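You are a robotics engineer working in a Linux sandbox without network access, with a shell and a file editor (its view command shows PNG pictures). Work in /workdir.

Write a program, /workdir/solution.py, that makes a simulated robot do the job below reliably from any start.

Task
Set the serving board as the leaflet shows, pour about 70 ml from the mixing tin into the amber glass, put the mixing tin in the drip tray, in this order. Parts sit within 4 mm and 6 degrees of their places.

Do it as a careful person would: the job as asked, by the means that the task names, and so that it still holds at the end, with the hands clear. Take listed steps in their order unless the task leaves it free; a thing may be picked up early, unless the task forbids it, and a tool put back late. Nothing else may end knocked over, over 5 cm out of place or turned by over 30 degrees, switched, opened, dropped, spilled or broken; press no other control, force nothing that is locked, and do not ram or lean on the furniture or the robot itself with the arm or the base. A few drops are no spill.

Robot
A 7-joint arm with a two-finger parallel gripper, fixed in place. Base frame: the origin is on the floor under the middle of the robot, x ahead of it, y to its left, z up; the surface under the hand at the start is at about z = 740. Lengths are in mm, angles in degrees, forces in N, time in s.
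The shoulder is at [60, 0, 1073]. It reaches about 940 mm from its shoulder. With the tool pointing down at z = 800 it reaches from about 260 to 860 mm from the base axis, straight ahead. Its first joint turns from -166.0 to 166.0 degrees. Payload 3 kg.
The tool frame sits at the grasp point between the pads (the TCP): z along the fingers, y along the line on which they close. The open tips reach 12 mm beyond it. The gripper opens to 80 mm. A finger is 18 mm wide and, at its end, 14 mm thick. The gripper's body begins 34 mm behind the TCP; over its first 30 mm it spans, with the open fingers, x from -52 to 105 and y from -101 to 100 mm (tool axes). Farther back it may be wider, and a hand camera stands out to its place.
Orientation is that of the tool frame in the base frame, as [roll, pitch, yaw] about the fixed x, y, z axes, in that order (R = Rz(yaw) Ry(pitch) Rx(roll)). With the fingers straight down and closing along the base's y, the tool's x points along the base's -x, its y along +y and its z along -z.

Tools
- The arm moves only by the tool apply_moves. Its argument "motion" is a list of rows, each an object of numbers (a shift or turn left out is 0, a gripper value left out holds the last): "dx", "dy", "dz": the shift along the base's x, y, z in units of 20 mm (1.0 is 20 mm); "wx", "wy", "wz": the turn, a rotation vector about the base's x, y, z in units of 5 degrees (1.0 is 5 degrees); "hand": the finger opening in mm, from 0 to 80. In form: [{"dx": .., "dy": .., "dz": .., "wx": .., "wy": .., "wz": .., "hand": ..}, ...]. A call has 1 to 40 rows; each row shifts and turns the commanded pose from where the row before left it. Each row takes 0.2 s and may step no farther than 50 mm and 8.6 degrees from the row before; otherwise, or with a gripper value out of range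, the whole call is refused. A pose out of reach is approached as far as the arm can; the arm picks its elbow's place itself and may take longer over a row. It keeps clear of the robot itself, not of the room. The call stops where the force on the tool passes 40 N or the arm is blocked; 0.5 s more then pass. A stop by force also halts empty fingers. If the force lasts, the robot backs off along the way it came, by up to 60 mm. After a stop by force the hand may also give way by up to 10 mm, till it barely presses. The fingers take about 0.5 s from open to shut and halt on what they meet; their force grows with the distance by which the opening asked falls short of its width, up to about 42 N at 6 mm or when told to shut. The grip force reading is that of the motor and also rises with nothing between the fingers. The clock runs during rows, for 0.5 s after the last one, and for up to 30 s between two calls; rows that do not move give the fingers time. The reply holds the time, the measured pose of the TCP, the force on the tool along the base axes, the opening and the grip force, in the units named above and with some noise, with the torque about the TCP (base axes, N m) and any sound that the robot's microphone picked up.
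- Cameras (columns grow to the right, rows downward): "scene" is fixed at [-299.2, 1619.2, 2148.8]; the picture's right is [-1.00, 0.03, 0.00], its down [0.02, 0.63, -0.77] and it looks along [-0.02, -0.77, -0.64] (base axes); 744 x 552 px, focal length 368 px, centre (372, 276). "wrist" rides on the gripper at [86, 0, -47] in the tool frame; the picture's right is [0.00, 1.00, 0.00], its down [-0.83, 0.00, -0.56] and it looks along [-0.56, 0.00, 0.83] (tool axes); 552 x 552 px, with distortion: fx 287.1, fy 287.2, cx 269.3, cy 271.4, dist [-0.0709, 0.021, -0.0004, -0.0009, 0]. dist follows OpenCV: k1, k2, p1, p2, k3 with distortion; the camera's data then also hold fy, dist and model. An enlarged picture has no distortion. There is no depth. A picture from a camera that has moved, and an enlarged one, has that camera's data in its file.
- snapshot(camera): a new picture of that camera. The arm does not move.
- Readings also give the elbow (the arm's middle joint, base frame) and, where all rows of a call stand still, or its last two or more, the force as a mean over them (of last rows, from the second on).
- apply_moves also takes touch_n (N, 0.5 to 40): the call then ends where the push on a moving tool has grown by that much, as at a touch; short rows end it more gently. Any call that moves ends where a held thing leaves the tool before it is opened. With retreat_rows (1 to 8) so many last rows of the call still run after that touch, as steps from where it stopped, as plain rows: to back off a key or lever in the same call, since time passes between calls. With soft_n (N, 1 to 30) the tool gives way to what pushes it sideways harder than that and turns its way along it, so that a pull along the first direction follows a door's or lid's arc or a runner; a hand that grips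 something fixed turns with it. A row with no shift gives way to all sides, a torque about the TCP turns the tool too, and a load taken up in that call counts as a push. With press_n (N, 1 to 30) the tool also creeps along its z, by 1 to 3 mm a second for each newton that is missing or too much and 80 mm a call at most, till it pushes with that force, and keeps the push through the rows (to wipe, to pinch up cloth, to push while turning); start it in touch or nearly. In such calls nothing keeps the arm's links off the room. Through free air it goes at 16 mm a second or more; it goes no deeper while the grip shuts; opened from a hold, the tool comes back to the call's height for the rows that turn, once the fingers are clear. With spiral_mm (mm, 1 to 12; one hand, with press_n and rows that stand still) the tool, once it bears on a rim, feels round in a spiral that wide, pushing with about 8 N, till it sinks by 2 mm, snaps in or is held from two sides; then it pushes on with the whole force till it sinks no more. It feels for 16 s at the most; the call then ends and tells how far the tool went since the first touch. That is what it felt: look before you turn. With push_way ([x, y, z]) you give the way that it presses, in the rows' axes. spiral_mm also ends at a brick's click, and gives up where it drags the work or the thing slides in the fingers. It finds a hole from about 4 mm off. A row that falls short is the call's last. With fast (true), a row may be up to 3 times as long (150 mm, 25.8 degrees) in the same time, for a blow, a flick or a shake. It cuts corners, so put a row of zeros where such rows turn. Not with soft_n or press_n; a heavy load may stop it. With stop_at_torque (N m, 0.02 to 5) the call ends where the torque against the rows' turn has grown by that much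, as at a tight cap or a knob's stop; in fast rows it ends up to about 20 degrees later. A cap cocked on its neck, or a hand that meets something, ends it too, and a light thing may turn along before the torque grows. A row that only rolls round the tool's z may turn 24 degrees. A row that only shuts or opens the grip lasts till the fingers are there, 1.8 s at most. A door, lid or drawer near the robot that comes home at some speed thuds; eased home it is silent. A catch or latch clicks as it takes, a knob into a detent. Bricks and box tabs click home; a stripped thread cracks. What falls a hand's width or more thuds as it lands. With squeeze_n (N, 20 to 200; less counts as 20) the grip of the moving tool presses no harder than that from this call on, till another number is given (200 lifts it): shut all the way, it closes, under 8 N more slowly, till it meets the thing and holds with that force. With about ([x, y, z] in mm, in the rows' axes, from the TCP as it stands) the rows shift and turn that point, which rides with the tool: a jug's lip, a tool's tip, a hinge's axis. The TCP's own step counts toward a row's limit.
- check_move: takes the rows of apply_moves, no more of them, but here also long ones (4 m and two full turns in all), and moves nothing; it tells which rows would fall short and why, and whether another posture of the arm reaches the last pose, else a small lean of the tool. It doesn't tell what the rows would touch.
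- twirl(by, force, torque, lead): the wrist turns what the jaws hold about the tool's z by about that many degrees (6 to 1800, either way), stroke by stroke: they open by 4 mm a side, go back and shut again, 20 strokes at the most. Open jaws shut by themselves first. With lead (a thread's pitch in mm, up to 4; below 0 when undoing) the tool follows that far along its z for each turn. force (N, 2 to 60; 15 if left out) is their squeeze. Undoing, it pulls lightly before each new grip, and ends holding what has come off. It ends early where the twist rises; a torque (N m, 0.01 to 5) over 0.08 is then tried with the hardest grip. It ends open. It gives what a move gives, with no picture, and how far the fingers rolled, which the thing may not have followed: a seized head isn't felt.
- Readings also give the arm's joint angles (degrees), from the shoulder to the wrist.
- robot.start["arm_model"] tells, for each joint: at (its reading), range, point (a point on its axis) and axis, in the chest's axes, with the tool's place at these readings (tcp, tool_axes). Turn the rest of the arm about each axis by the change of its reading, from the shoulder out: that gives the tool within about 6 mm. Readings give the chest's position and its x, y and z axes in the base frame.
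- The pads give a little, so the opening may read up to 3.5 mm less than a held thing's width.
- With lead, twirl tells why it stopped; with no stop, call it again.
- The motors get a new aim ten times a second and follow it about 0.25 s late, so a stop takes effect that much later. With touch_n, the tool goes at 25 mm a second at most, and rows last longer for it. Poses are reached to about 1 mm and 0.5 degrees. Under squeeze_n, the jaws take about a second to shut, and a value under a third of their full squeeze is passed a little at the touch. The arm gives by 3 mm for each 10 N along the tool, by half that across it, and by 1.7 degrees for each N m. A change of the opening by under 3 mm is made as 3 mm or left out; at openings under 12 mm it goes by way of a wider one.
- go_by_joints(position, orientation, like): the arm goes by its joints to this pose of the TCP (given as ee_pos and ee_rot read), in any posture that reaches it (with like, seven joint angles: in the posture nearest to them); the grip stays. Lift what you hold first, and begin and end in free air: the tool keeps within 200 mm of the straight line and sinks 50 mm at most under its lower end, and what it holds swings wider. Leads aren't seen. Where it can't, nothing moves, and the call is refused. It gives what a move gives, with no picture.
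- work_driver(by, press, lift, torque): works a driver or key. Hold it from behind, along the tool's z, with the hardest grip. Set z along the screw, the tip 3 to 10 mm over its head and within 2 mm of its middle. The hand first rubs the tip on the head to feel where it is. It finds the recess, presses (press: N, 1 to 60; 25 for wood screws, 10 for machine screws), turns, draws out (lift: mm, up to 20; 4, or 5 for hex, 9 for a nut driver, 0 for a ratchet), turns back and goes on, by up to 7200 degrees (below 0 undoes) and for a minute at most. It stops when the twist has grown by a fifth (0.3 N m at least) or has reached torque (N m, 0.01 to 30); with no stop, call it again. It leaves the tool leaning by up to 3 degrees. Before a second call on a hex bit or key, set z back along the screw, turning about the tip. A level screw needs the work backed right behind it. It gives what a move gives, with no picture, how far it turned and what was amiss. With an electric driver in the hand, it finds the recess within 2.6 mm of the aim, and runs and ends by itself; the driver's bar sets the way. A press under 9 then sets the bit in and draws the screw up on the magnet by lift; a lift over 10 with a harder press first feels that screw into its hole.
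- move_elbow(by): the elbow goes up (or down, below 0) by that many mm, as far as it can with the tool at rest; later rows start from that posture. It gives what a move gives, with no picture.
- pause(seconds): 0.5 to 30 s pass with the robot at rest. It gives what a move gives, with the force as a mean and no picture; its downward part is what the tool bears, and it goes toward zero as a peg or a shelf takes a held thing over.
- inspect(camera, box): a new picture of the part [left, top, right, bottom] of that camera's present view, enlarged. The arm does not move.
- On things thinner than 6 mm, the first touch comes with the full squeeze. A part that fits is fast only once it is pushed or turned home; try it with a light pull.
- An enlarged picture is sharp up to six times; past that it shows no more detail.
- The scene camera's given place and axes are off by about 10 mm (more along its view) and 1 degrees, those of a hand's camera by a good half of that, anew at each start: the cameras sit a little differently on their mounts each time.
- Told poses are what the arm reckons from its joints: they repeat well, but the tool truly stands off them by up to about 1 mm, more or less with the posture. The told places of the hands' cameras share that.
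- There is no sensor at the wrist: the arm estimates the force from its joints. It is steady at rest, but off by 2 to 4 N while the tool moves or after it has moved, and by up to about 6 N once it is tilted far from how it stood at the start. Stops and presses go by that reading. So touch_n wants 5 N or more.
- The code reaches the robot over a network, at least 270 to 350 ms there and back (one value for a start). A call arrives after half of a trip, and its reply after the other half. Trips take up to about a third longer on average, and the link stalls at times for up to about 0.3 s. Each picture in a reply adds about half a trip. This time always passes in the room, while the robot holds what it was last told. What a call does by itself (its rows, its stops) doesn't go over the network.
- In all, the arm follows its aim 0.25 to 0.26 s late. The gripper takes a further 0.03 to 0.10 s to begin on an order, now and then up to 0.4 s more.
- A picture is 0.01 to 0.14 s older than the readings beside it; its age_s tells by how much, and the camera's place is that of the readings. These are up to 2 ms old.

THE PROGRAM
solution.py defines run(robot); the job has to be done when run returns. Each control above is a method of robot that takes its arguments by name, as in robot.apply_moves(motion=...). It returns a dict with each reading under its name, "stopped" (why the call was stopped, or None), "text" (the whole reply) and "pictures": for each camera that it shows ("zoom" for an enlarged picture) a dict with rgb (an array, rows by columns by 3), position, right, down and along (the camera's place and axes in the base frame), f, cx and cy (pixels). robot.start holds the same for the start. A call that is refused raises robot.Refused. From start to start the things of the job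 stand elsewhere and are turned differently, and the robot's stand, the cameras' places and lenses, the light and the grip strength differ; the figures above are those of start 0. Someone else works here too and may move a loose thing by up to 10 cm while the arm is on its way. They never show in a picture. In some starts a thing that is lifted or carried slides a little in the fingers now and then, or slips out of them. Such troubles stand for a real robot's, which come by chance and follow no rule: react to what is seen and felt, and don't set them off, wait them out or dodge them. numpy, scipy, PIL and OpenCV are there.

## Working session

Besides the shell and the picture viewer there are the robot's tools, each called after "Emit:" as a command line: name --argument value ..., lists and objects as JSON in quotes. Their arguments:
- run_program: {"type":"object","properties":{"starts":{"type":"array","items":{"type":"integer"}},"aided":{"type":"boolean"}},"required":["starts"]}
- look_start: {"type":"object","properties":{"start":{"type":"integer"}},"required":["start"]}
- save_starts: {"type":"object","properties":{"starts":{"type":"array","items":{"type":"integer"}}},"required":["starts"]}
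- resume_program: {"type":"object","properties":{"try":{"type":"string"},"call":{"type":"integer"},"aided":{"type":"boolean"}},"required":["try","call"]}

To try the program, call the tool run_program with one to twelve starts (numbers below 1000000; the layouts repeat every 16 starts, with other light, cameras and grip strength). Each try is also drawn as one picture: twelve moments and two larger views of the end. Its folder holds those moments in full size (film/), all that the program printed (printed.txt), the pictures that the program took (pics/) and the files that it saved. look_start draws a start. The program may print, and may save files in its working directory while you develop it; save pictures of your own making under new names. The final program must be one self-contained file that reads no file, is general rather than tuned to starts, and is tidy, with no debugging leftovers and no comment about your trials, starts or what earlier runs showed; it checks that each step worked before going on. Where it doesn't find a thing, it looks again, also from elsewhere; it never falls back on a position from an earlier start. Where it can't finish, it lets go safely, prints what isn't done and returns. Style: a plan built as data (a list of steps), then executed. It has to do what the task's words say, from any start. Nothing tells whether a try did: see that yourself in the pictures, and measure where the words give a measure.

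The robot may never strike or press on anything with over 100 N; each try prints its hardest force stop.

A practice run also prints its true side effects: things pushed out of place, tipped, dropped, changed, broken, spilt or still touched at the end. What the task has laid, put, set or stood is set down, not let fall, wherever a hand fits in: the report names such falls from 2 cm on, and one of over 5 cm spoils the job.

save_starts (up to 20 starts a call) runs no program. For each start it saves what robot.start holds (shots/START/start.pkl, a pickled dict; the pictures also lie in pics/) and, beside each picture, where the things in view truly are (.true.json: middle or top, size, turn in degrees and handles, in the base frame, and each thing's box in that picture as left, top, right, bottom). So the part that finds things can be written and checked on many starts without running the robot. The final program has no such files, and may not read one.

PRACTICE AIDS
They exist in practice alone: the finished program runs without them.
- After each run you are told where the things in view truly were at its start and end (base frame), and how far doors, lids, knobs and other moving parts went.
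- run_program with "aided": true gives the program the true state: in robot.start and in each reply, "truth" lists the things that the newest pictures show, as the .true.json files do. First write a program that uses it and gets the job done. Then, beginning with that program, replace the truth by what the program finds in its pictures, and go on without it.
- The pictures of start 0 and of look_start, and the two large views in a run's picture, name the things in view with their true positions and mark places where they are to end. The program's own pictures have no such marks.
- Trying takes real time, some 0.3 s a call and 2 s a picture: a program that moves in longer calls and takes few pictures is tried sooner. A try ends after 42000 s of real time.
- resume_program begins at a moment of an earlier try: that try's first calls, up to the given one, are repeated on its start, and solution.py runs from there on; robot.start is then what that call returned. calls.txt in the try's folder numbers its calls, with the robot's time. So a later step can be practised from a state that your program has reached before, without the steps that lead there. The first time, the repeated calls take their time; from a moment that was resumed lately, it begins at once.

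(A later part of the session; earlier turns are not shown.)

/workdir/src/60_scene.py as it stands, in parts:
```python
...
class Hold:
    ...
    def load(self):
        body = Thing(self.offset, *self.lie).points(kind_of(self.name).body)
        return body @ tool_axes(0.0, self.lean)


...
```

```bash
cd /workdir; cat src/60_scene.py src/80_plan.py dev/hooks.py
```

```text
# ---------------------------------------------------------------------------------------------
# Keeping track of the table
# ---------------------------------------------------------------------------------------------

# Places of the camera round the board: outward, leftward, turn and lean of the hand.
SURVEY = ((40, 230, 90, 10), (-150, 240, 125, 15), (-180, 0, 180, 5), (-20, 0, 180, 20),
          (-150, -240, 235, 15), (40, -230, 270, 10), (110, 0, 350, 30))
SWEEPS = ((-20.0, 25.0, 70.0), (95.0, 48.0, 2.0, -45.0, -90.0, -135.0))
FLOORS = {"board": BOARD_HEIGHT, "drip tray": TRAY_FLOOR, "ice tray": TRAY_FLOOR}
LOOSE = ("soda glass", "amber glass", "mixing tin", "lime", "strainer", "strainer rest")
CLOSE, HELD = (1.0, 0.5), 0.45


@dataclass
class Hold:
    """How a thing sits in the hand: the hand's lean when the thing is upright, and the way from
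    the TCP to the thing's top then (ahead, left, up). In a makeshift hold, which only serves to
    shift the thing, it is turned and tilted by `lie` at that lean."""
    name: str
    lean: float
    offset: np.ndarray
    lie: tuple = (0.0, 0.0)

    @property
    def makeshift(self):
        return any(self.lie)

    @property
    def sideways(self):
        return self.lean > 58

    def frame(self, axes):
        """The thing's axes as columns, for the given axes of the tool."""
        return axes @ tool_axes(0.0, self.lean).T

    def pose_for(self, top, heading, tilt=0.0, roll=0.0):
        pose = Pose(top, heading, self.lean - tilt, roll)
        return pose.shifted(-self.frame(pose.axes) @ self.offset)

    @property
    def load(self):
        body = Thing(self.offset, *self.lie).points(kind_of(self.name).body)
        return body @ tool_axes(0.0, self.lean)


class Scene:
    """What stands where, kept up to date by looking."""

    def __init__(self, arm):
        self.arm, self.lens = arm, arm.robot.start["pictures"]["wrist"]
        self.mount, self.sweep_views, self.surveys, self.fresh = np.zeros(6), [], 0, False
        self.things, self.hold, self.placed, self.doubts = {}, None, {}, []
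        self.ice_left, self.clutter, self.table = 6, None, None

    def __getitem__(self, name):
        if name not in self.things:
            raise Missing(f"the {name} has not been found")
        return self.things[name]

    def held(self):
        point, axes = self.arm.measured()
        frame = self.hold.frame(axes)
        ahead, _, up = turned(*self.hold.lie) @ frame.T
        top, tilt = point + frame @ self.hold.offset, np.degrees(np.arccos(min(up[2], 1)))
        return Thing(top, azimuth_of(ahead)) if tilt < 3 else Thing(top, azimuth_of(up), tilt)

    def floor(self, middle, radius, pitch=3.0):
        """Points that a thing may rest on."""
        points = table_points(middle, radius, pitch)
        for name in FLOORS.keys() & self.things.keys():
            points[self.within(name, points), 2] += FLOORS[name]
        for at, _ in RECESSES.values():
            off = (points - self["board"].points([*at, 0]))[:, :2]
            points[np.hypot(*off.T) < 6, 2] -= RECESS_DEPTH
        return points

    def within(self, name, points):
        local = (points - self[name].top) @ turned(self[name].yaw, 0.0).T
        return (abs(local) < KINDS[name].body.max(0))[..., :2].all(-1)

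    def hull(self, name):
        return self[name].points(kind_of(name).body)

    def room(self, *without):
        """The height map of all but the named things."""
        room = copy.copy(self.clutter)
        for name in self.things.keys() - without:
            body = self.hull(name)
            room.build(room.covered(body), np.ceil(body[:, 2].max() / 2) * 2)
        return room

    def free_spots(self, *without):
        room = self.room(*without)
        inland = room.distance_to(~self.table | (room.heights > 0)) > 45
        return room.points()[::12, ::12][inland[::12, ::12]]

    def picture(self, at=None, size=None, of_held=False):
        """A new picture; enlarged to span `size` round the point `at`, if that is given."""
        point, axes = self.arm.measured()
        hiding = [point + body @ axes.T for body in hand_bodies(self.arm.opening)]
        if self.hold and not of_held:
            hiding.append(point + self.hold.load @ axes.T)
        if at is None:
            reply = self.arm.robot.snapshot(camera="wrist")
            return View(reply["pictures"]["wrist"], hiding, self.mount)
        x, y, z = ((at - point) @ axes - CAMERA_AT) @ CAMERA_AXES
        scale, whole = self.lens["f"] / max(z, 20.0), len(self.lens["rgb"])
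        half = np.clip(scale * size / 2, whole / 12, whole / 2)
        middle = np.clip(np.array([self.lens["cx"] + scale * x, self.lens["cy"] + scale * y]),
                         half, whole - half)
        box = [int(value) for value in (*(middle - half), *(middle + half))]
        reply = self.arm.robot.inspect(camera="wrist", box=box)
        return View(reply["pictures"]["zoom"], hiding, self.mount)

    def sweep(self):
        """Looks round for the board."""
        linkage, boards = self.arm.linkage, []
        for bearings in SWEEPS:
            here = linkage.bearing(self.arm.point)
            for bearing in min(bearings, bearings[::-1], key=lambda way: abs(way[0] - here)):
                point = at_height(linkage.shoulder + 420 * level(bearing), 1230.0)
                self.arm.travel(Pose(point, bearing + 180, 5.0))
                view, floor = self.picture(), table_points(linkage.shoulder, 950.0, 4.0)
                shown = view.sample(view.clear, view.pixels(floor)) > 0
                boards.append(find_board([view], floor[shown]))
                self.sweep_views.append(view)
            best = max(boards, key=lambda board: board.score)
            if best.score > 0.65:
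                return best
        raise Missing("the board is nowhere to be seen")

    def survey(self):
        """Looks at the table from all sides, each time from other places, and finds everything."""
        linkage, views, closer = self.arm.linkage, [], []
        ice_tray = self.things.get("ice tray") if self.ice_left else None
        board = self.things.pop("board", None) or self.sweep()
        bearing = linkage.bearing(board.top)
        middle = linkage.at_reach(board.top, min(620.0, apart(board.top, linkage.shoulder)))
        middle += min(self.surveys, 1) * 40 * level(bearing + 140 * self.surveys)
        self.surveys += 1
        for outward, leftward, turn, lean in SURVEY:
            eye = middle + outward * level(bearing) + leftward * level(bearing + 90)
            pose = Pose(at_height(eye, 1200.0), bearing + turn, lean)
            pose = pose.shifted(-pose.axes @ CAMERA_AT)
            if linkage.ease([pose]) > 2:
                self.arm.travel(pose)
                views.append(self.picture())
                if ice_tray:
                    closer.append(self.picture(ice_tray.top, 440.0))
        if not self.mount.any():
            self.mount = fit_mount(views)
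        for view in views + self.sweep_views:
            view.remount(self.mount)
        self.identify(views, closer, board)
        self.map_clutter(views + self.sweep_views)
        self.sweep_views, self.fresh = [], True

    def identify(self, views, closer, board):
        board = max(find_board(views, table_points(board.top, 250.0)),
                    refine(views, KINDS["board"], board.row), key=lambda thing: thing.score)
        if board.score < (0.65 if self.placed else 0.85):
            raise Missing("the board is not where it seemed to be")
        self.things = {"board": board}
        for name in ("drip tray", "ice tray"):
            found = candidates(views, KINDS[name], table_points(board.top, 480.0))[0]
            if found.score > 0.85:
                self.things[name] = found
        for name, step in self.placed.items():
            self.things[name] = step.goal(self)
        floor = self.floor(board.top, 480.0)
        claims = [(name, thing) for name in LOOSE if name not in self.placed
                  for thing in candidates(views, KINDS[name], floor, 6) if thing.score > 0.7]
        if self.ice_left:
            floor = self.floor(self["ice tray"].top, min(190.0 + 120 * len(self.doubts), 430.0), 3.5)
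            blocks = candidates(closer or views, KINDS["ice block"], floor, 20)
            claims += [(f"ice block {number}", block) for block in blocks if block.score > 0.42
                       for number in range(self.ice_left)]
        for name, thing in sorted(claims, key=self.merit, reverse=True):
            if name not in self.things and not self.overlaps(name, thing):
                self.things[name] = thing

    def merit(self, claim):
        """A find counts for less where a close look has failed, and the strainer's plain rest
        for less than the strainer, whose rim it passes for."""
        name, thing = claim
        failed = sum(kind is kind_of(name) and apart(top, thing.top) < 15
                     for kind, top in self.doubts)
        return thing.score - 0.2 * failed - 0.07 * (name == "strainer rest")

    def overlaps(self, name, thing):
        kind = kind_of(name)
        return any(apart(kind.middle(thing), kind_of(other).middle(self[other]))
                   < 0.7 * (kind.radius + kind_of(other).radius)
                   for other in self.things.keys() - FLOORS.keys())

    def map_clutter(self, views):
        """Maps what else hides the table. The wider a thing is, the taller it is taken to be."""
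        clutter = self.clutter = HeightMap(self["board"].top)
        floor = clutter.points()
        likes, clears = np.swapaxes([view.like(floor, TABLE_HUE) for view in views], 0, 1)
        bare = cv2.GaussianBlur((likes * clears).sum(0) / (clears.sum(0) + 0.1), (0, 0), 1.2)
        _, regions, sizes, _ = cv2.connectedComponentsWithStats((bare > 0.5).astype(np.uint8))
        self.table = clutter.covered(floor[regions == 1 + sizes[1:, cv2.CC_STAT_AREA].argmax()])
        unknown = clutter.distance_to(self.room().heights > 0) > 10
        inside = clutter.distance_to(~(self.table & unknown & (bare < 0.22)))
        for width, margin, height in ((6.0, 6.0, 36.0), (36.0, 60.0, 80.0), (60.0, 10.0, 170.0)):
            clutter.build(clutter.distance_to(inside > width) <= margin, TABLE + height)

    def examine(self, name):
        """Looks closely for a loose thing at and about its place."""
        kind, thought = kind_of(name), self[name]
        view = self.picture(thought.top, 125.0)
        found = candidates([view], kind, self.floor(kind.middle(thought), 26.0, 1.5), 3, CLOSE)[0]
        if found.score < kind.sure:
            self.doubts.append((kind, thought.top))
            raise Missing(f"the {name} is not where it was")
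        self.things[name] = found
        return found

    def confirm(self, name, view, rise=False):
        """Makes sure that a thing is within a few mm of its place, and tells just where."""
        if name in FLOORS:
            hulls = [self.hull(other) for other in self.things.keys() - FLOORS.keys()]
            view = view.hidden_by(view.hiding + hulls)
        found = refine([view], kind_of(name), self[name].row, (2.0, *CLOSE), rise)
        if found.score < kind_of(name).sure - 0.2:
            raise Missing(f"the {name} is not where it should be")
        return found

    def check_neighbours(self):
        """Makes sure that the tall things under the hand have not been moved."""
        if self.fresh:
            self.fresh = False
            return
        view = self.picture()
        for name in self.things.keys() - self.placed.keys():
            kind, thing = kind_of(name), self[name]
            shown = view.sample(view.clear, view.pixels(thing.points(kind.lines[0][:, :3])))
            if (kind.height > 100 and apart(thing.top, self.arm.point) < 260 and shown.mean() > 0.8
                    and refine([view], kind, thing.row).score < 0.7):
                raise Missing(f"the {name} seems to have been moved")

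    def check_hold(self):
        """Sees whether the held thing has slid or swung. Tells whether it was seen at all."""
        hold, (point, axes) = self.hold, self.arm.measured()
        view, kind = self.picture(self.held().top, 130.0, of_held=True), kind_of(hold.name)
        kind = replace(kind, lines=kind.lines + kind.lifted)

        def best(changes, blur):
            frames = axes @ tool_axes(0.0, hold.lean + changes[:, 3]).transpose(0, 2, 1)
            tops = point + np.einsum("nij,nj->ni", frames, hold.offset + changes[:, :3])
            tilts = np.degrees(np.arccos(np.minimum(frames[:, 2, 2], 1)))
            scores = kind.line_score([view], np.c_[tops, azimuth_of(frames[..., 2]), tilts], blur)
            return scores.max(), changes[scores.argmax()]

        nearby = np.arange(-1.0, 1.1, 0.25)
        found = best(spread(np.zeros(5), range(-6, 7), 0, range(-30, 5), range(-12, 13, 2), 0), 1.0)
        stayed, moved = (best(spread(change, nearby, 0, nearby, nearby, 0), 0.5)
                         for change in (np.zeros(5), found[1]))
        if moved[0] > max(stayed[0] + 0.15, HELD):
            hold.offset, hold.lean = hold.offset + moved[1][:3], hold.lean + moved[1][3]
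        return max(stayed[0], moved[0]) > HELD


# ---------------------------------------------------------------------------------------------
# The plan
# ---------------------------------------------------------------------------------------------

@dataclass(frozen=True)
class Step:
    """`skill` is done with the thing `name`, whose top is to end at `at` from the top of `onto`."""
    words: str
    skill: object
    name: str
    onto: str
    at: tuple = (0.0, 0.0, 0.0)
    volume: float = 0.0

    def goal(self, scene):
        return Thing(scene[self.onto].points(self.at), scene["board"].yaw)


def into_recess(name, recess):
    at = (*RECESSES[recess][0], KINDS[name].height - RECESS_DEPTH)
    return Step(f"the {name} in the {recess}", Worker.put, name, "board", at)


def ice_into(name):
    steps = []
    for count in (1, 2, 3):
        steps += [Step(f"ice block {count} into the {name}", Worker.drop, "ice block", name,
                       (0.0, 0.0, GRIPS["ice block"].reach + 2.5)),
                  Step(f"a stack of {count} in the {name}", Worker.see_ice, "ice block", name,
                       (0.0, 0.0, GLASS_FLOOR + count * ICE - GLASS_HEIGHT))]
    return steps


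PLAN = [
    into_recess("soda glass", "end recess"),
    into_recess("amber glass", "middle recess"),
    *ice_into("amber glass"),
    *ice_into("soda glass"),
    into_recess("lime", "small recess"),
    Step("the strainer on the amber glass", Worker.put, "strainer", "amber glass",
         (0.0, 0.0, STRAINER_BAND)),
    Step("70 ml in the amber glass", Worker.pour, "mixing tin", "strainer", volume=70.0),
    Step("the mixing tin in the drip tray", Worker.put, "mixing tin", "drip tray",
         (0.0, 0.0, TIN_HEIGHT + TRAY_FLOOR - DRIP_TRAY_HEIGHT)),
]
ATTEMPTS = 8


def carry_out(worker, step, refused):
    """Tries a step till it has worked. Tells whether it has."""
    worker.planner.tried.clear()
    troubled, unsure = False, not worker.scene.things
    for _ in range(ATTEMPTS):
        try:
            if troubled or unsure:
                worker.recover(unsure)
            unsure = False
            step.skill(worker, step)
            return True
        except (Trouble, refused) as trouble:
            print(f"Trouble with {step.words}: {trouble}.")
            troubled, unsure = True, unsure or isinstance(trouble, Missing)
    return False


def run(robot):
    worker = Worker(robot)
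    for count, step in enumerate(PLAN):
        if not carry_out(worker, step, robot.Refused):
            try:
                worker.recover(False)
                if worker.scene.hold:
                    worker.set_aside()
            except (Trouble, robot.Refused) as trouble:
                print(f"Trouble with letting go: {trouble}.")
            print("Not done: " + "; ".join(step.words for step in PLAN[count:]) + ".")
            return
        print(f"Done: {step.words}.")


# ---- practice hooks ----
import pickle as _pk, time as _tm, traceback as _tb
_NAMES={'serving board':'board','garnish lime':'lime','cone strainer':'strainer'}
_LOG=[]; _ST={'truth':[], 't':0, 'tag':'', 'n':0}
np.set_printoptions(precision=1,suppress=True,linewidth=200)
def _true(name,near):
    base=name.rstrip(' 0123456789'); c=[t for t in _ST['truth'] if _NAMES.get(t['name'],t['name'])==base and 'centre' in t]
    return min(c,key=lambda t:np.linalg.norm(np.array(t['centre'])-near)) if c else None
def _cmp(name,thing):
    mid=kind_of(name).middle(thing); t=_true(name,mid)
    return '' if t is None else f" err {mid-t['centre']} yaw {wrap(thing.yaw-t['yaw'],90):.0f} tilt {t['tilt']}"
def _say(*a): print(f"   [{_ST['t']:.0f}|{_ST['n']}]",*a,flush=True)
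class _Proxy:
    def __init__(s,r): s.r=r; s.start=r.start; s.Refused=r.Refused
    def __getattr__(s,k):
        f=getattr(s.r,k)
        def g(**kw):
            r=f(**kw); _ST['n']+=1; _ST['truth']=r.get('truth',_ST['truth']); _ST['t']=r.get('t',_ST['t']); _ST['last']=r
            if k=='go_by_joints': _say('joints',np.round(_ST.get('j',[0]*7)),np.round(r['joint angles']),np.round(np.subtract(r['ee_pos'],kw['position']),1))
            _ST['j']=r.get('joint angles',_ST.get('j'))
            if r.get('stopped'): _say('stopped:',r['stopped'][8:60],r.get('contact_force'),r.get('ee_pos'))
            if r.get('sound'): _say('sound',r['sound'])
            return r
        return g
def _wrap(cls,name,after=None,before=None):
    f=getattr(cls,name)
    def g(self,*a,**k):
        old=_ST['tag']; _ST['tag']=name if name!='picture' else old
        if before: before(self,*a,**k)
        try: r=f(self,*a,**k)
        finally: _ST['tag']=old
        if after: after(self,r,*a,**k)
        return r
    setattr(cls,name,g)
def _pic(s,v,*a,**k):
    p=dict(list(_ST['last']['pictures'].values())[-1]); p['rgb']=cv2.imencode('.jpg',p['rgb'],[cv2.IMWRITE_JPEG_QUALITY,97,cv2.IMWRITE_JPEG_SAMPLING_FACTOR,cv2.IMWRITE_JPEG_SAMPLING_FACTOR_444])[1]
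    _LOG.append(dict(tag=_ST['tag'],n=_ST['n'],t=_ST['t'],pic=p,hiding=v.hiding,mount=s.mount,truth=_ST['truth'],reading={k:x for k,x in s.arm.reading.items() if k not in('pictures','truth')},
        things={k:t.row for k,t in s.things.items()},hold=s.hold and (s.hold.name,s.hold.lean,s.hold.offset.copy(),s.held().row)))
_wrap(Scene,'picture',_pic)
_wrap(Scene,'survey',lambda s,r:_say('survey mount',s.mount,{k[:3]+k[-2:]:round(t.score,2) for k,t in s.things.items()}))
_wrap(Scene,'examine',lambda s,r,n:_say('examine',n,f'{s[n].score:.2f}',s[n].row,_cmp(n,s[n])))
_wrap(Scene,'confirm',lambda s,r,n,v,**k:_say('confirm',n,f'{r.score:.2f}',r.row,_cmp(n,r)))
_wrap(Scene,'check_hold',lambda s,r:_say('hold',r,s.hold.offset,round(s.hold.lean,1),'op',s.arm.opening,s.arm.reading['gripper_force'],'top',s.held().top,_cmp(s.hold.name,s.held())))
_wrap(Scene,'check_neighbours')
_wrap(Worker,'take',before=lambda w,h,p:_say('take',h.name,h.offset,'lean',round(p.lean),'turn',round(w.planner.turn(p)),'lie',h.lie))
_wrap(Worker,'volume_in_tin',lambda w,r:_say('volume',round(r,1)))
_wrap(Worker,'tip',before=lambda w,h,s,v,k:_say('tip turn',round(wrap(h-w.arm.linkage.bearing(w.scene['strainer'].top))),s,round(tilt_keeping(v),1),round(tilt_keeping(k),1)))
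_wrap(Worker,'put')
_wrap(Arm,'pinch',lambda a,r,o:_say('pinch',a.opening,a.reading['gripper_force']))
def _ice(w,r,step):
    g=_true(step.onto,w.scene[step.onto].top); b=w.scene['board']
    if g: _say('ice',[(list(np.round((np.array(t['centre'])-g['centre'])@turned(b.yaw,0.).T,1).tolist()),round(wrap(t['yaw']-b.yaw,90)),t['tilt']) for t in _ST['truth'] if t['name']=='ice block' and apart(t['centre'],g['centre'])<25])
_wrap(Worker,'see_ice',_ice); _wrap(Worker,'drop')
_wrap(Worker,'let_go',before=lambda w:_say('release',w.scene.held().top,_cmp(w.scene.hold.name,w.scene.held()),'j',np.round(w.arm.reading['joint angles'][:3])))
PLAN=[replace(s,skill=getattr(Worker,s.skill.__name__)) for s in PLAN]
_wrap(Worker,'__init__',lambda w,r,robot:_ST.update(w=w))
_run=run
def _side_views(w):
    G=w.scene['amber glass'].top; K=w.arm.linkage; _ST['tag']='glass side'; n=0
    for da in (180,130,230,90,270):
        hd=K.bearing(G)+da; p=Pose(G+UP*110+250*level(hd)-tool_axes(hd,-20.)@CAMERA_AT,hd,-20.)
        if n<3 and K.ease([p,p.raised_to(1050)])>3: w.arm.travel(p); w.scene.picture(G-UP*85,130.); n+=1
    w.rise()
def run(robot):
    global PLAN
    PLAN=[s for i,s in enumerate(PLAN) if i in STEPS]
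    try:
        _run(_Proxy(robot))
        if 16 in STEPS and not _ST['w'].scene.hold: _side_views(_ST['w'])
    except Exception: _tb.print_exc(); print(_tb.format_exc())
    finally: _pk.dump(_LOG,open('log.pkl','wb'))
```

```bash
cd /workdir; cat src/70_skills.py
```

```text
# ---------------------------------------------------------------------------------------------
# Taking, setting down and pouring
# ---------------------------------------------------------------------------------------------

@dataclass(frozen=True)
class Grip:
    """The openings on the way to a thing, asked for on it and read on it, how far below its top
    the pads reach, and how far past its place it may be pushed when it is set down."""
    wide: float
    shut: float
    width: float
    reach: float
    push: float = 3.0


GRIPS = {"soda glass": Grip(78.0, 0.0, 57.5, 32.0), "amber glass": Grip(78.0, 0.0, 57.5, 32.0),
         "mixing tin": Grip(78.0, 0.0, 53.3, 32.0), "strainer": Grip(76.0, 0.0, 58.0, 12.5),
         "ice block": Grip(44.0, 0.0, 28.1, 18.0), "lime": Grip(68.0, 50.7, 49.8, 9.5, 0.0)}
LEANS, SLANTS = np.arange(-30.0, 41.0, 10.0), np.arange(-36.0, 37.0, 8.0)
SIDE_LEAN, SIDE_OFFSET, SIDE_APPROACH = 70.0, (4.0, 0.0, 55.0), 30.0
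SIDE_TURNS = (-120.0, -105.0, -90.0, -75.0, -60.0, -45.0, 70.0, 85.0, 100.0, 115.0, 130.0)
UNFIT = -7.0
CARRY, GENTLY = dict(speed=200.0, spin=40.0), dict(speed=120.0, spin=25.0)
# The lip stays this far short of the strainer's middle, the tin this far over its rim, and this much
# liquid stays in the tin over what a level surface at the lip would leave.
LIP_SHORT, LIP_GAP, CLING = 9.0, 6.0, 17.0


def grip_of(name):
    return GRIPS[name.rstrip(" 0123456789")]


def pad_drop(lean):
    """How far the lowest corner of a pad lies under the TCP."""
    return TIP * np.cos(np.radians(lean)) + PAD_HALF_WIDTH * abs(np.sin(np.radians(lean)))


def top_holds(name):
    """Holds from above, as deep as the pads may reach and the gripper's body allows."""
    radians = np.radians(LEANS)
    room = (28 - kind_of(name).radius * abs(np.sin(radians))) / np.cos(radians)
    depths = np.minimum(grip_of(name).reach - pad_drop(LEANS), room)
    return [Hold(name, lean, depth * UP) for lean, depth in zip(LEANS, depths)]


def stand_off(pose):
    """From where the hand comes to a grip at this pose, once it is down at its height."""
    return pose.shifted(-SIDE_APPROACH * (pose.lean > 58) * level(pose.heading))


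class Pouring:
    """The tin's poses over the strainer's mouth, as low as the tin and the hand can go."""
    ROLLS = np.arange(1.0, 91.0, 3.0)

    def __init__(self, hold, mouth):
        self.hold, self.mouth, needs = hold, mouth, []
        skin = np.vstack([hold.load, HAND_SKIN, finger_skin(2 * TIN)])
        for pose in (self.lip_at_mouth(0.0, roll) for roll in self.ROLLS):
            x, y, z = (pose.point + skin @ pose.axes.T - mouth).T
            beside = np.maximum(np.hypot(x, y) - STRAINER - 3, 0)
            needs.append((LIP_GAP - beside ** 3 / 3 - z).max())
        self.lifts = (needs - 2.5 * abs(self.ROLLS - self.ROLLS[:, None])).max(1)

    def lip_at_mouth(self, heading, roll):
        pose, way = self.hold.pose_for(self.mouth, heading, roll=roll), np.copysign(90 - SKEW, -roll)
        lip = self.hold.frame(pose.axes) @ (TIN * level(way))
        return pose.shifted(-LIP_SHORT * level(heading + way) - lip)

    def pose(self, heading, roll):
        lift = np.interp(abs(roll), self.ROLLS, self.lifts)
        return self.lip_at_mouth(heading, roll).shifted(lift * UP)


class Planner:
    """Chooses holds and poses that the arm reaches with ease and that leave the hand room."""

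    def __init__(self, scene):
        self.scene, self.linkage, self.tried = scene, scene.arm.linkage, []

    def turn(self, pose):
        return wrap(pose.heading - self.linkage.bearing(pose.point))

    def poses(self, hold, thing):
        """The poses in which the hand has this hold on the thing where it is."""
        if hold.makeshift:
            return [hold.pose_for(thing.top, thing.yaw - hold.lie[0])]
        if thing.tilt:
            return [hold.pose_for(thing.top, thing.yaw, thing.tilt),
                    hold.pose_for(thing.top, thing.yaw + 180, -thing.tilt)]
        headings = thing.yaw + np.arange(0.0, 360.0, kind_of(hold.name).period or 15.0)
        if hold.sideways:
            headings = self.linkage.bearing(thing.top) + np.array(SIDE_TURNS)
        return [hold.pose_for(thing.top, heading) for heading in headings]

    def rate(self, name, groups, *without):
        """Rates groups of poses, all of one size."""
        poses, room = sum(groups, []), self.scene.room(name, *without)
        rating = rate_poses(self.linkage, room, poses, grip_of(name).wide)
        if poses[0].lean > 58:
            behind = [stand_off(pose) for pose in poses]
            rating = np.minimum(rating, rate_poses(self.linkage, room, behind, grip_of(name).wide))
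        else:
            rating -= [0.05 * abs(p.lean - 10) + 2 * (p.lean < -5) - 0.003 * abs(self.turn(p))
                       for p in poses]
        return (rating - self.worn(poses)).reshape(len(groups), -1)

    def worn(self, poses):
        """What poses lose for being like those that have been tried in this step."""
        return [3.0 * sum(apart(p.point, old.point) < 20 and abs(wrap(p.heading - old.heading)) < 40
                          for old in self.tried) for p in poses]

    def under(self, thing):
        """The trays that the thing is in."""
        return [tray for tray in FLOORS.keys() & self.scene.things.keys() - {"board"}
                if self.scene.within(tray, thing.top)]

    def top_grip(self, name, goal, onto=None, *without):
        """The rating, hold and pose of the grip from above that suits the goal too."""
        holds = top_holds(name)
        picks = [self.poses(hold, self.scene[name]) for hold in holds]
        picking = self.rate(name, picks, *self.under(self.scene[name]), *without)
        putting = self.rate(name, [self.poses(hold, goal) for hold in holds], onto, *without)
        rating = np.minimum(picking.max(1), putting.max(1))
        best = rating.argmax()
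        return rating[best], holds[best], picks[best][picking[best].argmax()]

    def makeshift_grip(self, name, *without):
        """The rating, hold and pose of the best grip at a slant, for a block or a toppled thing."""
        thing = self.scene[name]
        ways = list(itertools.product(range(0, 360, 180 if thing.tilt else 90), SLANTS, LEANS))
        holds = [Hold(name, lean, 4 * UP + 6 * bool(thing.tilt) * level(side + slant),
                      (side + slant, thing.tilt)) for side, slant, lean in ways]
        picks = [self.poses(hold, thing) for hold in holds]
        rating = self.rate(name, picks, *self.under(thing), *without)[:, 0]
        best = np.argmax(rating - [0.15 * abs(slant) for _, slant, _ in ways])
        return rating[best], holds[best], picks[best][0]

    def best_grip(self, step, *without):
        """The best grip on any thing that would do for the step; a makeshift one only at need."""
        scene, goal = self.scene, step.goal(self.scene)
        names = [name for name in scene.things if name.rstrip(" 0123456789") == step.name]
        plans = [self.top_grip(name, goal, step.onto, *without) for name in names or [step.name]]
        if all(rating < 0 for rating, *_ in plans):
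            others = [self.makeshift_grip(name, *without) for name in names
                      if scene[name].tilt or kind_of(name).period]
            plans += [(min(rating - 2, 0), hold, pose) for rating, hold, pose in others]
        return max(plans, key=lambda plan: plan[0])

    def roomy(self, name, places):
        """Those of the places at which the thing could be taken well."""
        groups = [[pose for hold in top_holds(name)[::2] for pose in self.poses(hold, place)]
                  for place in places]
        return [place for place, rating in zip(places, self.rate(name, groups)) if rating.max() > 8]

    def put_down(self, goals, *onto):
        """The rating, goal and pose that are best for the thing in the hand."""
        hold, here = self.scene.hold, self.scene.arm.pose
        groups = [self.poses(hold, goal) for goal in goals]
        rating = self.rate(hold.name, groups, *onto)
        if hold.sideways:
            rating[:, np.sign(SIDE_TURNS) != np.sign(self.turn(here))] = -np.inf
        liking = rating - 0.5 * np.sqrt(np.arange(len(goals)))[:, None]
        row, column = np.unravel_index(liking.argmax(), rating.shape)
        return rating[row, column], goals[row], groups[row][column]

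    def pours(self, hold):
        """For each way that the hand may point: the rating, heading and side of the best pour."""
        mouth, room = self.scene["strainer"].top, self.scene.room(hold.name, "amber glass", "strainer")
        ways = list(itertools.product(np.arange(-130.0, 131.0, 10.0), (-1, 1)))
        bearing, rolls = self.linkage.bearing(mouth), (1.0, 25.0, 45.0, 56.0, 66.0, 76.0, 86.0)
        pouring = Pouring(hold, mouth)
        poses = [pouring.pose(bearing + turn, side * roll) for turn, side in ways for roll in rolls]
        ratings = rate_poses(self.linkage, room, poses, 2 * TIN, hold.load)
        ratings = ratings.reshape(-1, len(rolls)).min(1)
        return {way: max((rating, bearing + turn, side) for rating, (turn, side) in zip(ratings, ways)
                         if turn * way > 0) for way in (-1, 1)}

    def side_grip(self, places):
        """The rating, place and pose that are best for taking the tin from the side to pour."""
        hold = Hold("mixing tin", SIDE_LEAN, np.array(SIDE_OFFSET))
        groups, pours = [self.poses(hold, place) for place in places], self.pours(hold)
        rating = self.rate(hold.name, groups)
        rating = np.minimum(rating, [pours[np.sign(turn)][0] for turn in SIDE_TURNS]) + rating / 100
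        row, column = np.unravel_index(rating.argmax(), rating.shape)
        return rating[row, column], places[row], hold, groups[row][column]


class Worker:
    """Carries out the steps, and checks each part of them."""

    def __init__(self, robot):
        self.arm = Arm(robot)
        self.scene = Scene(self.arm)
        self.planner = Planner(self.scene)
        self.origin, self.first_volume = None, None

    def pace(self):
        return GENTLY if self.scene.hold and self.scene.hold.name == "mixing tin" else CARRY

    def come_over(self, pose):
        self.planner.tried.append(pose)
        self.arm.travel(pose.raised_to(TRAVEL_HEIGHT), **self.pace())
        self.scene.check_neighbours()

    def rise(self):
        pose = self.arm.pose
        if not self.scene.hold and pose.point[2] < TABLE + TIN_HEIGHT:
            pose = stand_off(pose)
        self.arm.move(pose, pose.raised_to(max(TRAVEL_HEIGHT, pose.point[2])), **self.pace())

    def holds_on(self):
        """Whether the thing is still in the hand. A soft thing cannot be felt there."""
        grip = grip_of(self.scene.hold.name)
        return self.scene.check_hold() if grip.shut else self.arm.opening > 0.7 * grip.width

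    def see_hold(self):
        """Notes how the thing sits in the hand. Ice only has to be there, as it is let fall."""
        name = self.scene.hold.name
        if not self.holds_on():
            raise Trouble(f"the {name} has left the hand")
        if not (grip_of(name).shut or name.startswith("ice") or self.scene.hold.makeshift):
            self.scene.check_hold()

    def let_go(self):
        scene, name = self.scene, self.scene.hold.name
        scene.things[name], scene.hold = scene.held(), None
        self.arm.grip(grip_of(name).wide)

    def take(self, hold, planned):
        """Looks closely at a thing, grips it, lifts it a little and makes sure of the hold."""
        arm, scene, name, grip = self.arm, self.scene, hold.name, grip_of(hold.name)
        thought, hover = scene[name], stand_off(planned)
        peak = scene.hull(name)[:, 2].max()
        arm.grip(grip.wide)
        self.come_over(hover)
        arm.move(hover.raised_to(peak + max(45, 105 - (hover.axes @ CAMERA_AT)[2])))
        thing = scene.examine(name)
        period = 360.0 if thing.tilt else kind_of(name).period
        turn = wrap(thing.yaw - thought.yaw, period) if period else 0.0
        if apart(thing.top, thought.top) > 9 or abs(thing.tilt - thought.tilt) + abs(turn) > 12:
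            raise Trouble(f"the {name} has shifted")
        pose = hold.pose_for(thing.top, planned.heading + turn, hold.lean - planned.lean)
        arm.settle(stand_off(pose).raised_to(peak + 24))
        if apart(scene.confirm(name, scene.picture(thing.top, 100.0)).top, thing.top) > 5:
            raise Trouble(f"the {name} has shifted")
        if arm.feel_down(pose.point[2]) or (hold.sideways and arm.feel_to(pose)):
            raise Trouble(f"the hand met something on its way to the {name}")
        arm.settle(pose)
        (arm.pinch if grip.shut else arm.grip)(grip.shut)
        if abs(arm.opening - grip.width) > (12 if hold.makeshift else 3):
            arm.grip(grip.wide)
            raise Trouble(f"the fingers did not close well on the {name}")
        scene.hold, self.origin, depth = hold, scene.things.pop(name), hold.offset[2]
        arm.move(pose.shifted(45 * UP), **GENTLY)
        self.see_hold()
        if depth - hold.offset[2] > 0.5 * grip.reach:
            arm.feel_down(pose.point[2])
            self.let_go()
            raise Trouble(f"the {name} has slid too far in the fingers")

    def lower(self, goal, heading):
        """Lowers the held thing till it bears, and lets go once it is down at the goal."""
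        arm, scene, name = self.arm, self.scene, self.scene.hold.name
        pose = scene.hold.pose_for(goal.top, heading)

        def short():
            return scene.held().top[2] - goal.top[2]

        arm.settle(pose.shifted(30 * UP))
        arm.feel_down(pose.point[2] - grip_of(name).push, step=2.5)
        if short() > 3:
            self.see_hold()
        if short() > 5 and name.endswith("glass"):
            arm.press_down(force=8.0, spiral=4.0)
        if short() > 5:
            raise Missing(f"the {name} does not go down to its place")
        self.let_go()
        scene[name].top[2] = goal.top[2]

    def spots(self, name, near):
        """Free places on the table for a thing, the nearest first."""
        spots = sorted(self.scene.free_spots(name), key=lambda spot: apart(spot, near))
        if not spots:
            raise Trouble(f"there is no free place for the {name}")
        kind, hold = kind_of(name), self.scene.hold
        height, tilt = kind.toppled if hold and hold.lie[1] else (kind.height, 0.0)
        return [Thing(spot + height * UP, 50.0 * count, tilt) for count, spot in enumerate(spots)]

    def set_aside(self, places=None):
        """Sets the held thing down by feel; at or near where it was, unless places are given."""
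        arm, name = self.arm, self.scene.hold.name
        places = places or [self.origin][bool(self.origin.tilt):] + self.spots(name, self.origin.top)
        rating, _, pose = self.planner.put_down(places[:160], *self.planner.under(places[0]))
        if rating < UNFIT:
            raise Trouble(f"the hand has no room to set the {name} down")
        arm.travel(pose.raised_to(TRAVEL_HEIGHT), **self.pace())
        arm.move(pose.shifted(35 * UP), **self.pace())
        arm.feel_down(pose.point[2] - 2 * grip_of(name).push, step=2.5)
        self.let_go()
        self.rise()

    def move_tin_clear(self, *busy):
        """Stands the tin where it is easy to take from the side, and far from the busy places."""
        spots = self.spots("mixing tin", self.scene["board"].top)[:240]
        for berth in (150.0, 120.0, 90.0, 0.0):
            far = [spot for spot in spots if all(apart(spot.top, at) >= berth for at in busy)]
            rating, place, *_ = self.planner.side_grip(far[::1 + len(far) // 80] or spots[-1:])
            if rating > 3:
                break
        self.take(*self.planner.top_grip("mixing tin", place)[1:])
        self.set_aside([place])

    def shift(self, hold, pose):
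        """Takes a thing as it can be taken, and lays it where there is room for a proper grip."""
        self.take(hold, pose)
        self.set_aside(self.planner.roomy(hold.name, self.spots(hold.name, self.origin.top)[:120]))

    def fetch(self, step):
        """Sees to it that the hand holds the step's thing in a way that suits its goal."""
        scene, planner, goal = self.scene, self.planner, step.goal(self.scene)
        if scene.hold:
            if (scene.hold.name.startswith(step.name) and not scene.hold.makeshift
                    and planner.put_down([goal], step.onto)[0] > 3):
                return
            self.set_aside()
        for _ in range(3):
            rating, hold, pose = planner.best_grip(step)
            if rating < 3 and planner.best_grip(step, "mixing tin")[0] > rating + 3:
                waiting = scene.things.keys() - scene.placed.keys() - {*FLOORS, "mixing tin"}
                self.move_tin_clear(goal.top, *(scene[name].top for name in waiting))
            elif rating < UNFIT:
                break
            elif hold.makeshift:
                self.shift(hold, pose)
            else:
                return self.take(hold, pose)
        raise Missing(f"the hand has no room for the {step.name}")

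    def aim(self, step):
        """Brings the held thing over its goal and looks at both. Gives the hand's heading."""
        scene, kind = self.scene, kind_of(step.name)
        _, goal, pose = self.planner.put_down([step.goal(scene)], step.onto)
        self.come_over(pose)
        self.arm.move(pose.shifted(160 * UP), **self.pace())
        self.see_hold()
        if not scene.hold.sideways:
            view = scene.picture(goal.top - kind.height * UP, 2 * kind_of(step.onto).radius + 40)
            scene.things[step.onto] = scene.confirm(step.onto, view)
        return pose.heading

    def look_down_on(self, point):
        """Brings the camera straight above the point, with the hand turned little."""
        here, linkage = self.arm.pose, self.arm.linkage
        poses = [Pose(at_height(point, TRAVEL_HEIGHT), here.heading + turn, lean)
                 for turn in sorted(range(-150, 181, 30), key=abs) for lean in (20.0, 34.0, 5.0)]
        poses = [pose.shifted(-pose.axes @ CAMERA_AT * [1, 1, 0]) for pose in poses]
        rating = np.minimum(linkage.solve(*columns_of(poses))[0], 8) - self.planner.worn(poses)
        pose = poses[rating.argmax()]
        self.arm.travel(pose)
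        self.planner.tried.append(pose)

    def put(self, step):
        scene = self.scene
        self.fetch(step)
        heading = self.aim(step)
        self.lower(step.goal(scene), heading)
        self.rise()
        self.look_down_on(scene[step.name].top)
        if step.onto in FLOORS:
            view = scene.picture(scene[step.onto].top, 2 * kind_of(step.onto).radius + 40)
            scene.things[step.onto] = scene.confirm(step.onto, view)
        view = scene.picture(scene[step.name].top, 110.0)
        seen, goal = scene.confirm(step.name, view, rise=True), step.goal(scene)
        scene.things[step.name] = scene.confirm(step.name, view)
        if apart(seen.top, goal.top) > 3.5 or abs(seen.top[2] - goal.top[2]) > 7:
            raise Missing(f"the {step.name} stands off its place")
        scene.placed[step.name] = step

    def drop(self, step):
        """Lets an ice block into a glass from just above the rim, as the fingers do not fit in."""
        arm, scene = self.arm, self.scene
        self.fetch(step)
        heading = self.aim(step)
        pose = scene.hold.pose_for(step.goal(scene).top, heading)
        pose = pose.raised_to(scene[step.onto].top[2] + pad_drop(pose.lean) + 2.5)
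        arm.settle(pose.shifted(30 * UP))
        if arm.feel_down(pose.point[2]):
            raise Missing(f"the ice block does not pass the rim of the {step.onto}")
        arm.settle(pose)
        self.see_hold()
        name = scene.hold.name
        self.let_go()
        del scene.things[name]
        scene.ice_left -= 1

    def see_ice(self, step):
        """Makes sure that the stack of ice in a glass has the height that it should."""
        scene, aside = self.scene, np.arange(-9.0, 9.1, 0.5)
        self.look_down_on(step.goal(scene).top)
        view = scene.picture(step.goal(scene).top, 80.0)
        poses = spread(step.goal(scene).row, aside, aside, 0, np.arange(-45.0, 45.0, 3.0), 0)
        scores = ICE_FROM_ABOVE.line_score([view], poses, 0.4)
        if scores.max() < 0.62:
            raise Trouble(f"the top ice block is not seen in the {step.onto}")

    def take_tin_from_side(self):
        if self.scene.hold:
            self.set_aside()
        rating, _, hold, pose = self.planner.side_grip([self.scene["mixing tin"]])
        if rating < 7:
            self.move_tin_clear()
            rating, _, hold, pose = self.planner.side_grip([self.scene["mixing tin"]])
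        if rating < 0:
            raise Missing("the hand has no room to pour with the mixing tin")
        self.take(hold, pose)

    def volume_in_tin(self):
        self.arm.wait(1.0)
        self.see_hold()
        tin = self.scene.held()
        return volume_seen(self.scene.picture(tin.top - 15 * UP, 90.0).hidden_by([]), tin)

    def tip(self, heading, side, volume, keep):
        """Rolls the tin over the strainer till it would keep that much, and back upright."""
        arm, scene = self.arm, self.scene
        first, last = tilt_keeping(volume) - 6, tilt_keeping(keep)

        def poses(tilts):
            pouring = Pouring(scene.hold, scene["strainer"].top)
            return [pouring.pose(heading, side * max(tilt, 1e-3)) for tilt in tilts]

        def eased(start, end, rows):
            return start + (end - start) * (1 - np.cos(np.linspace(0, np.pi, rows + 1)[1:])) / 2

        arm.travel(poses([0.0])[0], **GENTLY)
        stopped = arm.follow(poses(eased(0.0, first, 16)))
        if not stopped and scene.check_hold():
            flow = np.linspace(first, last, 2 + int((last - first) / 1.2))
            stopped = arm.follow(poses([*flow, *[last] * 10, *eased(last, 0.0, 19)]))
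        if abs(arm.pose.roll) > 1:
            arm.follow(poses(eased(abs(arm.pose.roll), 0.0, 19)))
            raise Trouble(f"the pour was broken off ({stopped or 'the tin is not seen well'})")

    def pour(self, step):
        scene = self.scene
        if not (scene.hold and scene.hold.sideways):
            self.take_tin_from_side()
        volume = self.volume_in_tin()
        self.first_volume = self.first_volume or volume
        wanted = max(self.first_volume - step.volume, 0.0)
        keep = wanted - CLING
        _, heading, side = self.planner.pours(scene.hold)[np.sign(self.planner.turn(self.arm.pose))]
        for _ in range(3):
            if volume < wanted + 4:
                print(f"Poured {self.first_volume - volume:.0f} ml.")
                return
            self.tip(heading, side, volume, keep)
            volume = self.volume_in_tin()
            keep -= volume - wanted
        raise Trouble("too little comes out of the tin")

    def recover(self, survey):
        """Brings the hand back to a safe height, and looks at the table anew if that is asked."""
        arm, scene = self.arm, self.scene
        if scene.hold:
            arm.wait(0.6)
            if not self.holds_on():
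                arm.grip(grip_of(scene.hold.name).wide)
                scene.things[scene.hold.name], scene.hold = self.origin, None
        self.rise()
        if survey:
            if scene.hold:
                self.set_aside()
            scene.survey()
```

```bash
cd /workdir; cat dev/drop2.py; cat dev/dropshow2.py; cat dev/shake0.py | head -80; ls runs | tail -30 | tr '\n' ' '
```

```text
# ---- drop experiment 2: levelling ----
import pickle as _pk, traceback as _tb
def run(robot):
    res=[]
    try: _go(robot,res)
    except Exception: print(_tb.format_exc()[-300:])
    _pk.dump(res,open('drops.pkl','wb')); print(len(res))
def _cubes(arm): return [t for t in arm.reading['truth'] if t['name']=='ice block']
def _near(arm,p): return min(_cubes(arm),key=lambda t:np.linalg.norm(np.array(t['centre'])-p))
def _go(robot,res):
    w=Worker(robot); arm,scene=w.arm,w.scene; scene.survey()
    step=replace(PLAN[2],onto='board',at=(0,0,200.))
    for _ in range(4):
        try: w.fetch(step); break
        except Trouble as e: w.recover(True)
    name=scene.hold.name
    room=scene.room(name); free=room.distance_to(~scene.table|(room.heights>0))
    P=room.points(); reach=np.hypot(P[...,0]-60,P[...,1]); free[(reach<380)|(reach>700)]=0
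    tall=room.distance_to(room.heights>800); k=np.minimum(free*1.9,tall).argmax(); S=P.reshape(-1,3)[k]
    H=arm.linkage.bearing(S)+170
    p=scene.hold.pose_for(S+29*UP,H); arm.travel(p.raised_to(1050)); arm.move(p.shifted(20*UP)); arm.feel_down(p.point[2]-1); w.let_go(); w.rise()
    def cam():
        p=robot.inspect(camera='wrist',box=[130,130,420,552])['pictures']['zoom']; return np.array([p['right'],p['down'],p['along']]).T
    def rows(turn,shift=np.zeros(3)):
        arm.reading=robot.apply_moves(motion=[dict(zip(("dx","dy","dz","wx","wy","wz"),np.r_[shift/20,turn/5].tolist()))])
    w.look_down_on(S); scene.picture(); arm.move(Pose(S+150*UP,H,0.))
    at=S+14.5*UP
    for i in range(N):
        v=VARIANTS[i%len(VARIANTS)]
        try:
            c=_near(arm,at); top=at_height(c['centre'],TABLE+29)
            hold=Hold('ice block',v.get('lean',0.),np.array([0,0,v.get('depth',6.)]))
            p=hold.pose_for(top,H+wrap(c['yaw']-H,90))
            arm.aim=arm.measured(); arm.move(p.shifted(28*UP),p,speed=200.)
            arm.grip(0,squeeze_n=v.get('sq',200)); op=arm.opening
            C=cam(); u=C[2].copy(); u[0]=0; u/=np.linalg.norm(u); roll0=np.degrees(C[2,0])
            q=hold.pose_for(S,H).raised_to(TABLE+128+pad_drop(hold.lean)+2.5)
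            arm.move(p.shifted(30*UP),q); errs=[]
            wig=1.5*(level(H)+level(H+90)); ut=np.array([np.sin(np.radians(hold.lean)),0,-np.cos(np.radians(hold.lean))]); ut=CAMERA_AXES@u
            for it in range(40):
                e=np.degrees(np.cross(arm.measured()[1]@ut,UP))
                if max(abs(e@level(H)),abs(e@level(H+90)))<0.11:
                    e=np.degrees(np.cross(cam()@u,UP)); errs.append([e@level(H),e@level(H+90)])
                    if abs(np.array(errs[-1])).sum()<0.08: break
                arm.reading=robot.apply_moves(motion=[dict(zip(("wx","wy","wz"),(t/5).tolist())) for t in (wig+0.3*e,-wig)])
            else: errs.append([9,9])
            before=_near(arm,arm.point); rd={k:arm.reading[k] for k in('opening','gripper_force','ee_pos','ee_rot')}
            if v.get('slow'): arm.reading=robot.apply_moves(motion=[{'hand':float(h)} for h in (23,26,29.3,33,40,48)])
            else: arm.grip(48)
            after=_near(arm,at_height(before['centre'],at[2])); at=np.array(after['centre'])
            res.append(dict(v=v,base=0,before=before,after=after,rd=rd,H=H,errs=errs,it=it,op=op,roll0=roll0))
        except Trouble as e: arm.grip(48); arm.wait(1.); arm.aim=arm.measured(); arm.move(arm.pose.raised_to(900.))
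import pickle,glob,sys,numpy as np,collections
for f in sorted(glob.glob(f'runs/{sys.argv[1]}*/drops.pkl')):
    L=pickle.load(open(f,'rb')); G=collections.defaultdict(list); N=collections.Counter()
    print(f[5:17],len(L),'wiggles',np.mean([r['it'] for r in L]).round(1),'F',L[0]['rd']['gripper_force'])
    for r in L:
        d=np.subtract(r['after']['centre'],r['before']['centre'])[:2]; h=np.radians(r['H']); e=r['errs'][-1]; k=str(r['v']); N[k]+=1
        sl=r['before']['centre'][2]-r['rd']['ee_pos'][2]+14.5-r['v']['depth']
        G[k]+= [f"[{d@[np.cos(h),np.sin(h)]:.0f},{d@[-np.sin(h),np.cos(h)]:.0f}]{e[0]*100:.0f},{e[1]*100:.0f}"+('s' if sl<-2.6 else '')] if np.hypot(*d)>1.5 else []
    for k in N: print('   ',k.replace("'",''),N[k],' '.join(G[k]))

import traceback as _tb
def run(robot):
    try: _go(robot)
    except Exception: print(_tb.format_exc()[-500:])
def _setup(robot,glass='soda glass'):
    class R:
        start=dict({'chest position':[0,0,1073.],'chest axes':np.eye(3),'ee_pos':[0,0,0],'ee_rot':[0,0,0]},arm_model=_MODEL); Refused=robot.Refused
        def __getattr__(s,k): return getattr(robot,k)
    arm=Arm(R()); arm.wait(0.5); arm.aim=arm.measured(); T=robot.snapshot(camera='wrist')['truth']
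    g=[t for t in T if t['name']==glass][0]; b=[t for t in T if t['name']=='serving board'][0]
    G=np.array(g['centre']); H=b['yaw']+90*round(wrap(arm.linkage.bearing(G)+180-b['yaw'])/90)
    p=Hold(glass,0.,20*UP).pose_for(G+70*UP,H); arm.grip(78); arm.travel(p.shifted(40*UP)); arm.feel_down(p.point[2]); arm.grip(0); arm.move(p.shifted(200*UP),speed=100.); arm.move(replace(arm.pose,point=arm.linkage.at_reach(arm.pose.point,540.)),speed=100.)
    robot.snapshot(camera='wrist'); arm.wait(0.5)
    def state(tag):
        T=arm.reading['truth']; g=[t for t in T if t['name']==glass][0]; pt,A=arm.measured(); A=A*[1,-1,-1]
        cs=sorted([t for t in T if t['name']=='ice block' and np.linalg.norm(np.subtract(t['centre'],g['centre']))<50],key=lambda t:np.subtract(t['centre'],g['centre'])@A[:,2])
        print(tag.ljust(14),'  '.join('%+.0f,%+.0f/%+.0f'%(*(np.subtract(t['centre'],g['centre'])@A)[:2],wrap(t['yaw']-arm.pose.heading,90)) for t in cs),'| g',g['tilt'],np.round((g['centre']-pt)@A).astype(int).tolist())
    def rows(steps,**k):
        arm.reading=robot.apply_moves(motion=[dict(dx=float(s[0]/20),dy=float(s[1]/20)) for s in steps],**k); arm.aim=(arm.aim[0]+np.sum(steps,0),arm.aim[1])
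        if arm.reading['stopped']: print(arm.reading['stopped'][:60]); arm.aim=arm.measured()
    P=arm.pose; X,Y=level(P.heading),level(P.heading+90)
    def tilt(a,wait=0.5):
        arm.aim=arm.measured(); arm.move(replace(P,lean=a),spin=20.); arm.wait(wait); state(f'tilt {a}')
    def jerk(D,v,tw=0.,**k):
        r=np.array([.2,.4,.6,.8,1]); arm.aim=arm.measured(); arm.move(replace(P.shifted(-1.5*D*v),heading=P.heading-1.5*tw),speed=100.)
        arm.reading=robot.apply_moves(motion=[dict(dx=float(D[0]*v*s/20),dy=float(D[1]*v*s/20),wz=float(tw*s/5)) for s in r],**k); arm.aim=arm.measured()
        state(f'jerk {D@X:.0f},{D@Y:.0f} {v} {tw:.0f}')
    return arm,P,state,tilt,jerk,X,Y
015_start3 015_start5 016_start0 016_start3 016_start5 017_start0 017_start1 017_start21 017_start27 017_start3 017_start7 018_start1 018_start21 018_start7 019_start0 019_start3 019_start7 020_start0 020_start1 020_start5 020_start7 021_start21 022_start21 023_start0 023_start7 024_start0 024_start16 024_start23 024_start7 025_start21 
```

```bash
cd /workdir; ls runs/025*; cut -c1-220 runs/025*/printed.txt | head -70; python - <<'E'
import json,glob
f=sorted(glob.glob('shots/0/**/*.true.json',recursive=True))
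print(f)
d=json.load(open(f[0]))
print(type(d))
for t in (d if isinstance(d,list) else d.get('things',d)):
    if 'ice' in str(t): print(str(t)[:400])
E
```

```text
calls.txt
film
film.png
pics
printed.txt
solution.py
start          +1,-2/+10  -1,+2/-1 | g 0 [1, 0, -51]
jerk 1,0 30 0  +3,-2/+10  +2,+1/-1 | g 0 [0, 1, -50]
jerk -1,-0 30 0 +3,-2/+10  +1,+1/-1 | g 1 [0, 0, -51]
jerk 1,0 34 0  +4,-3/+10  +3,-0/-1 | g 1 [1, 0, -51]
jerk -1,-0 34 0 +1,-2/+11  +0,-0/-1 | g 1 [0, 0, -50]
jerk 1,0 38 0  +7,-3/+10  +7,-0/-2 | g 0 [0, 0, -51]
jerk -1,-0 38 0 +0,-3/+10  -1,-1/-2 | g 0 [1, 0, -51]
jerk 1,0 42 0  +6,-2/+10  +7,-0/-2 | g 1 [1, 0, -50]
jerk -1,-0 42 0 -4,-3/+9  -2,-1/-2 | g 0 [0, 1, -51]
jerk 0,1 36 0  -3,+0/+10  -2,+2/-2 | g 0 [0, 0, -50]
jerk -0,-1 36 0 -3,-6/+9  -2,-3/-2 | g 0 [0, 1, -51]
jerk 1,0 38 8  +3,-7/+9  +5,-4/-3 | g 1 [0, 0, -50]
jerk -1,-0 38 8 -3,-5/+9  -4,-2/-2 | g 0 [1, 0, -50]
jerk 1,0 38 -8 -1,-5/+10  -3,-2/-2 | g 0 [0, 0, -50]
jerk -1,-0 38 -8 -4,-5/+9  -7,-3/-2 | g 1 [0, 1, -50]
jerk 1,0 38 20 -3,-7/+9  -4,-3/-2 | g 0 [1, 1, -50]
jerk -1,-0 38 20 -5,-4/+9  -8,-1/-2 | g 0 [1, 0, -51]
jerk 1,0 38 -20 -0,-1/+10  -2,+2/-2 | g 1 [0, 1, -51]
jerk -1,-0 38 -20 -6,-3/+8  -8,-1/-3 | g 1 [1, 0, -51]
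tilt 6         -5,-4/+8  -7,-1/-3 | g 6 [0, 0, -50]
tilt 7         -5,-3/+9  -8,-1/-3 | g 7 [1, 0, -50]
tilt 8         -5,-4/+9  -7,-2/-3 | g 8 [0, 1, -51]
tilt 10        -5,-4/+9  -8,-0/-3 | g 10 [0, 0, -51]
tilt 15        -5,-4/+9  -8,-1/-3 | g 15 [0, 1, -50]
tilt 25        -6,-4/+10  -8,+0/-3 | g 25 [1, 0, -51]
tilt 35        -6,-2/+11  -8,-0/-3 | g 35 [0, 0, -51]
tilt 0         -7,-2/+9  -8,+0/-2 | g 0 [1, 0, -50]
jerk 1,0 42 0  -1,-3/+10  -2,-1/-2 | g 0 [0, 1, -50]
jerk 1,0 34 0  +2,-2/+9  -0,+0/-2 | g 0 [1, 0, -51]
['shots/0/pics/000_scene.true.json', 'shots/0/pics/000_wrist.true.json']
<class 'dict'>
{'name': 'ice block', 'centre': [478.0, 461.0, 758.0], 'size': [29.0, 29.0, 29.0], 'yaw': -104.0, 'tilt': 0, 'foot_top_z': [744.0, 773.0], 'box': [196, 349, 205, 358]}
{'name': 'ice block', 'centre': [463.0, 403.0, 758.0], 'size': [29.0, 29.0, 29.0], 'yaw': -104.0, 'tilt': 0, 'foot_top_z': [744.0, 773.0], 'box': [203, 340, 212, 348]}
{'name': 'ice block', 'centre': [536.0, 447.0, 758.0], 'size': [29.0, 29.0, 29.0], 'yaw': -104.0, 'tilt': 0, 'foot_top_z': [744.0, 773.0], 'box': [184, 347, 194, 356]}
{'name': 'ice block', 'centre': [522.0, 389.0, 758.0], 'size': [29.0, 29.0, 29.0], 'yaw': -104.0, 'tilt': 0, 'foot_top_z': [744.0, 773.0], 'box': [192, 338, 201, 346]}
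{'name': 'ice block', 'centre': [594.0, 433.0, 758.0], 'size': [29.0, 29.0, 29.0], 'yaw': -104.0, 'tilt': 0, 'foot_top_z': [744.0, 773.0], 'box': [173, 345, 183, 354]}
{'name': 'ice block', 'centre': [580.0, 374.0, 758.0], 'size': [29.0, 29.0, 29.0], 'yaw': -104.0, 'tilt': 0, 'foot_top_z': [744.0, 773.0], 'box': [181, 336, 190, 344]}
```

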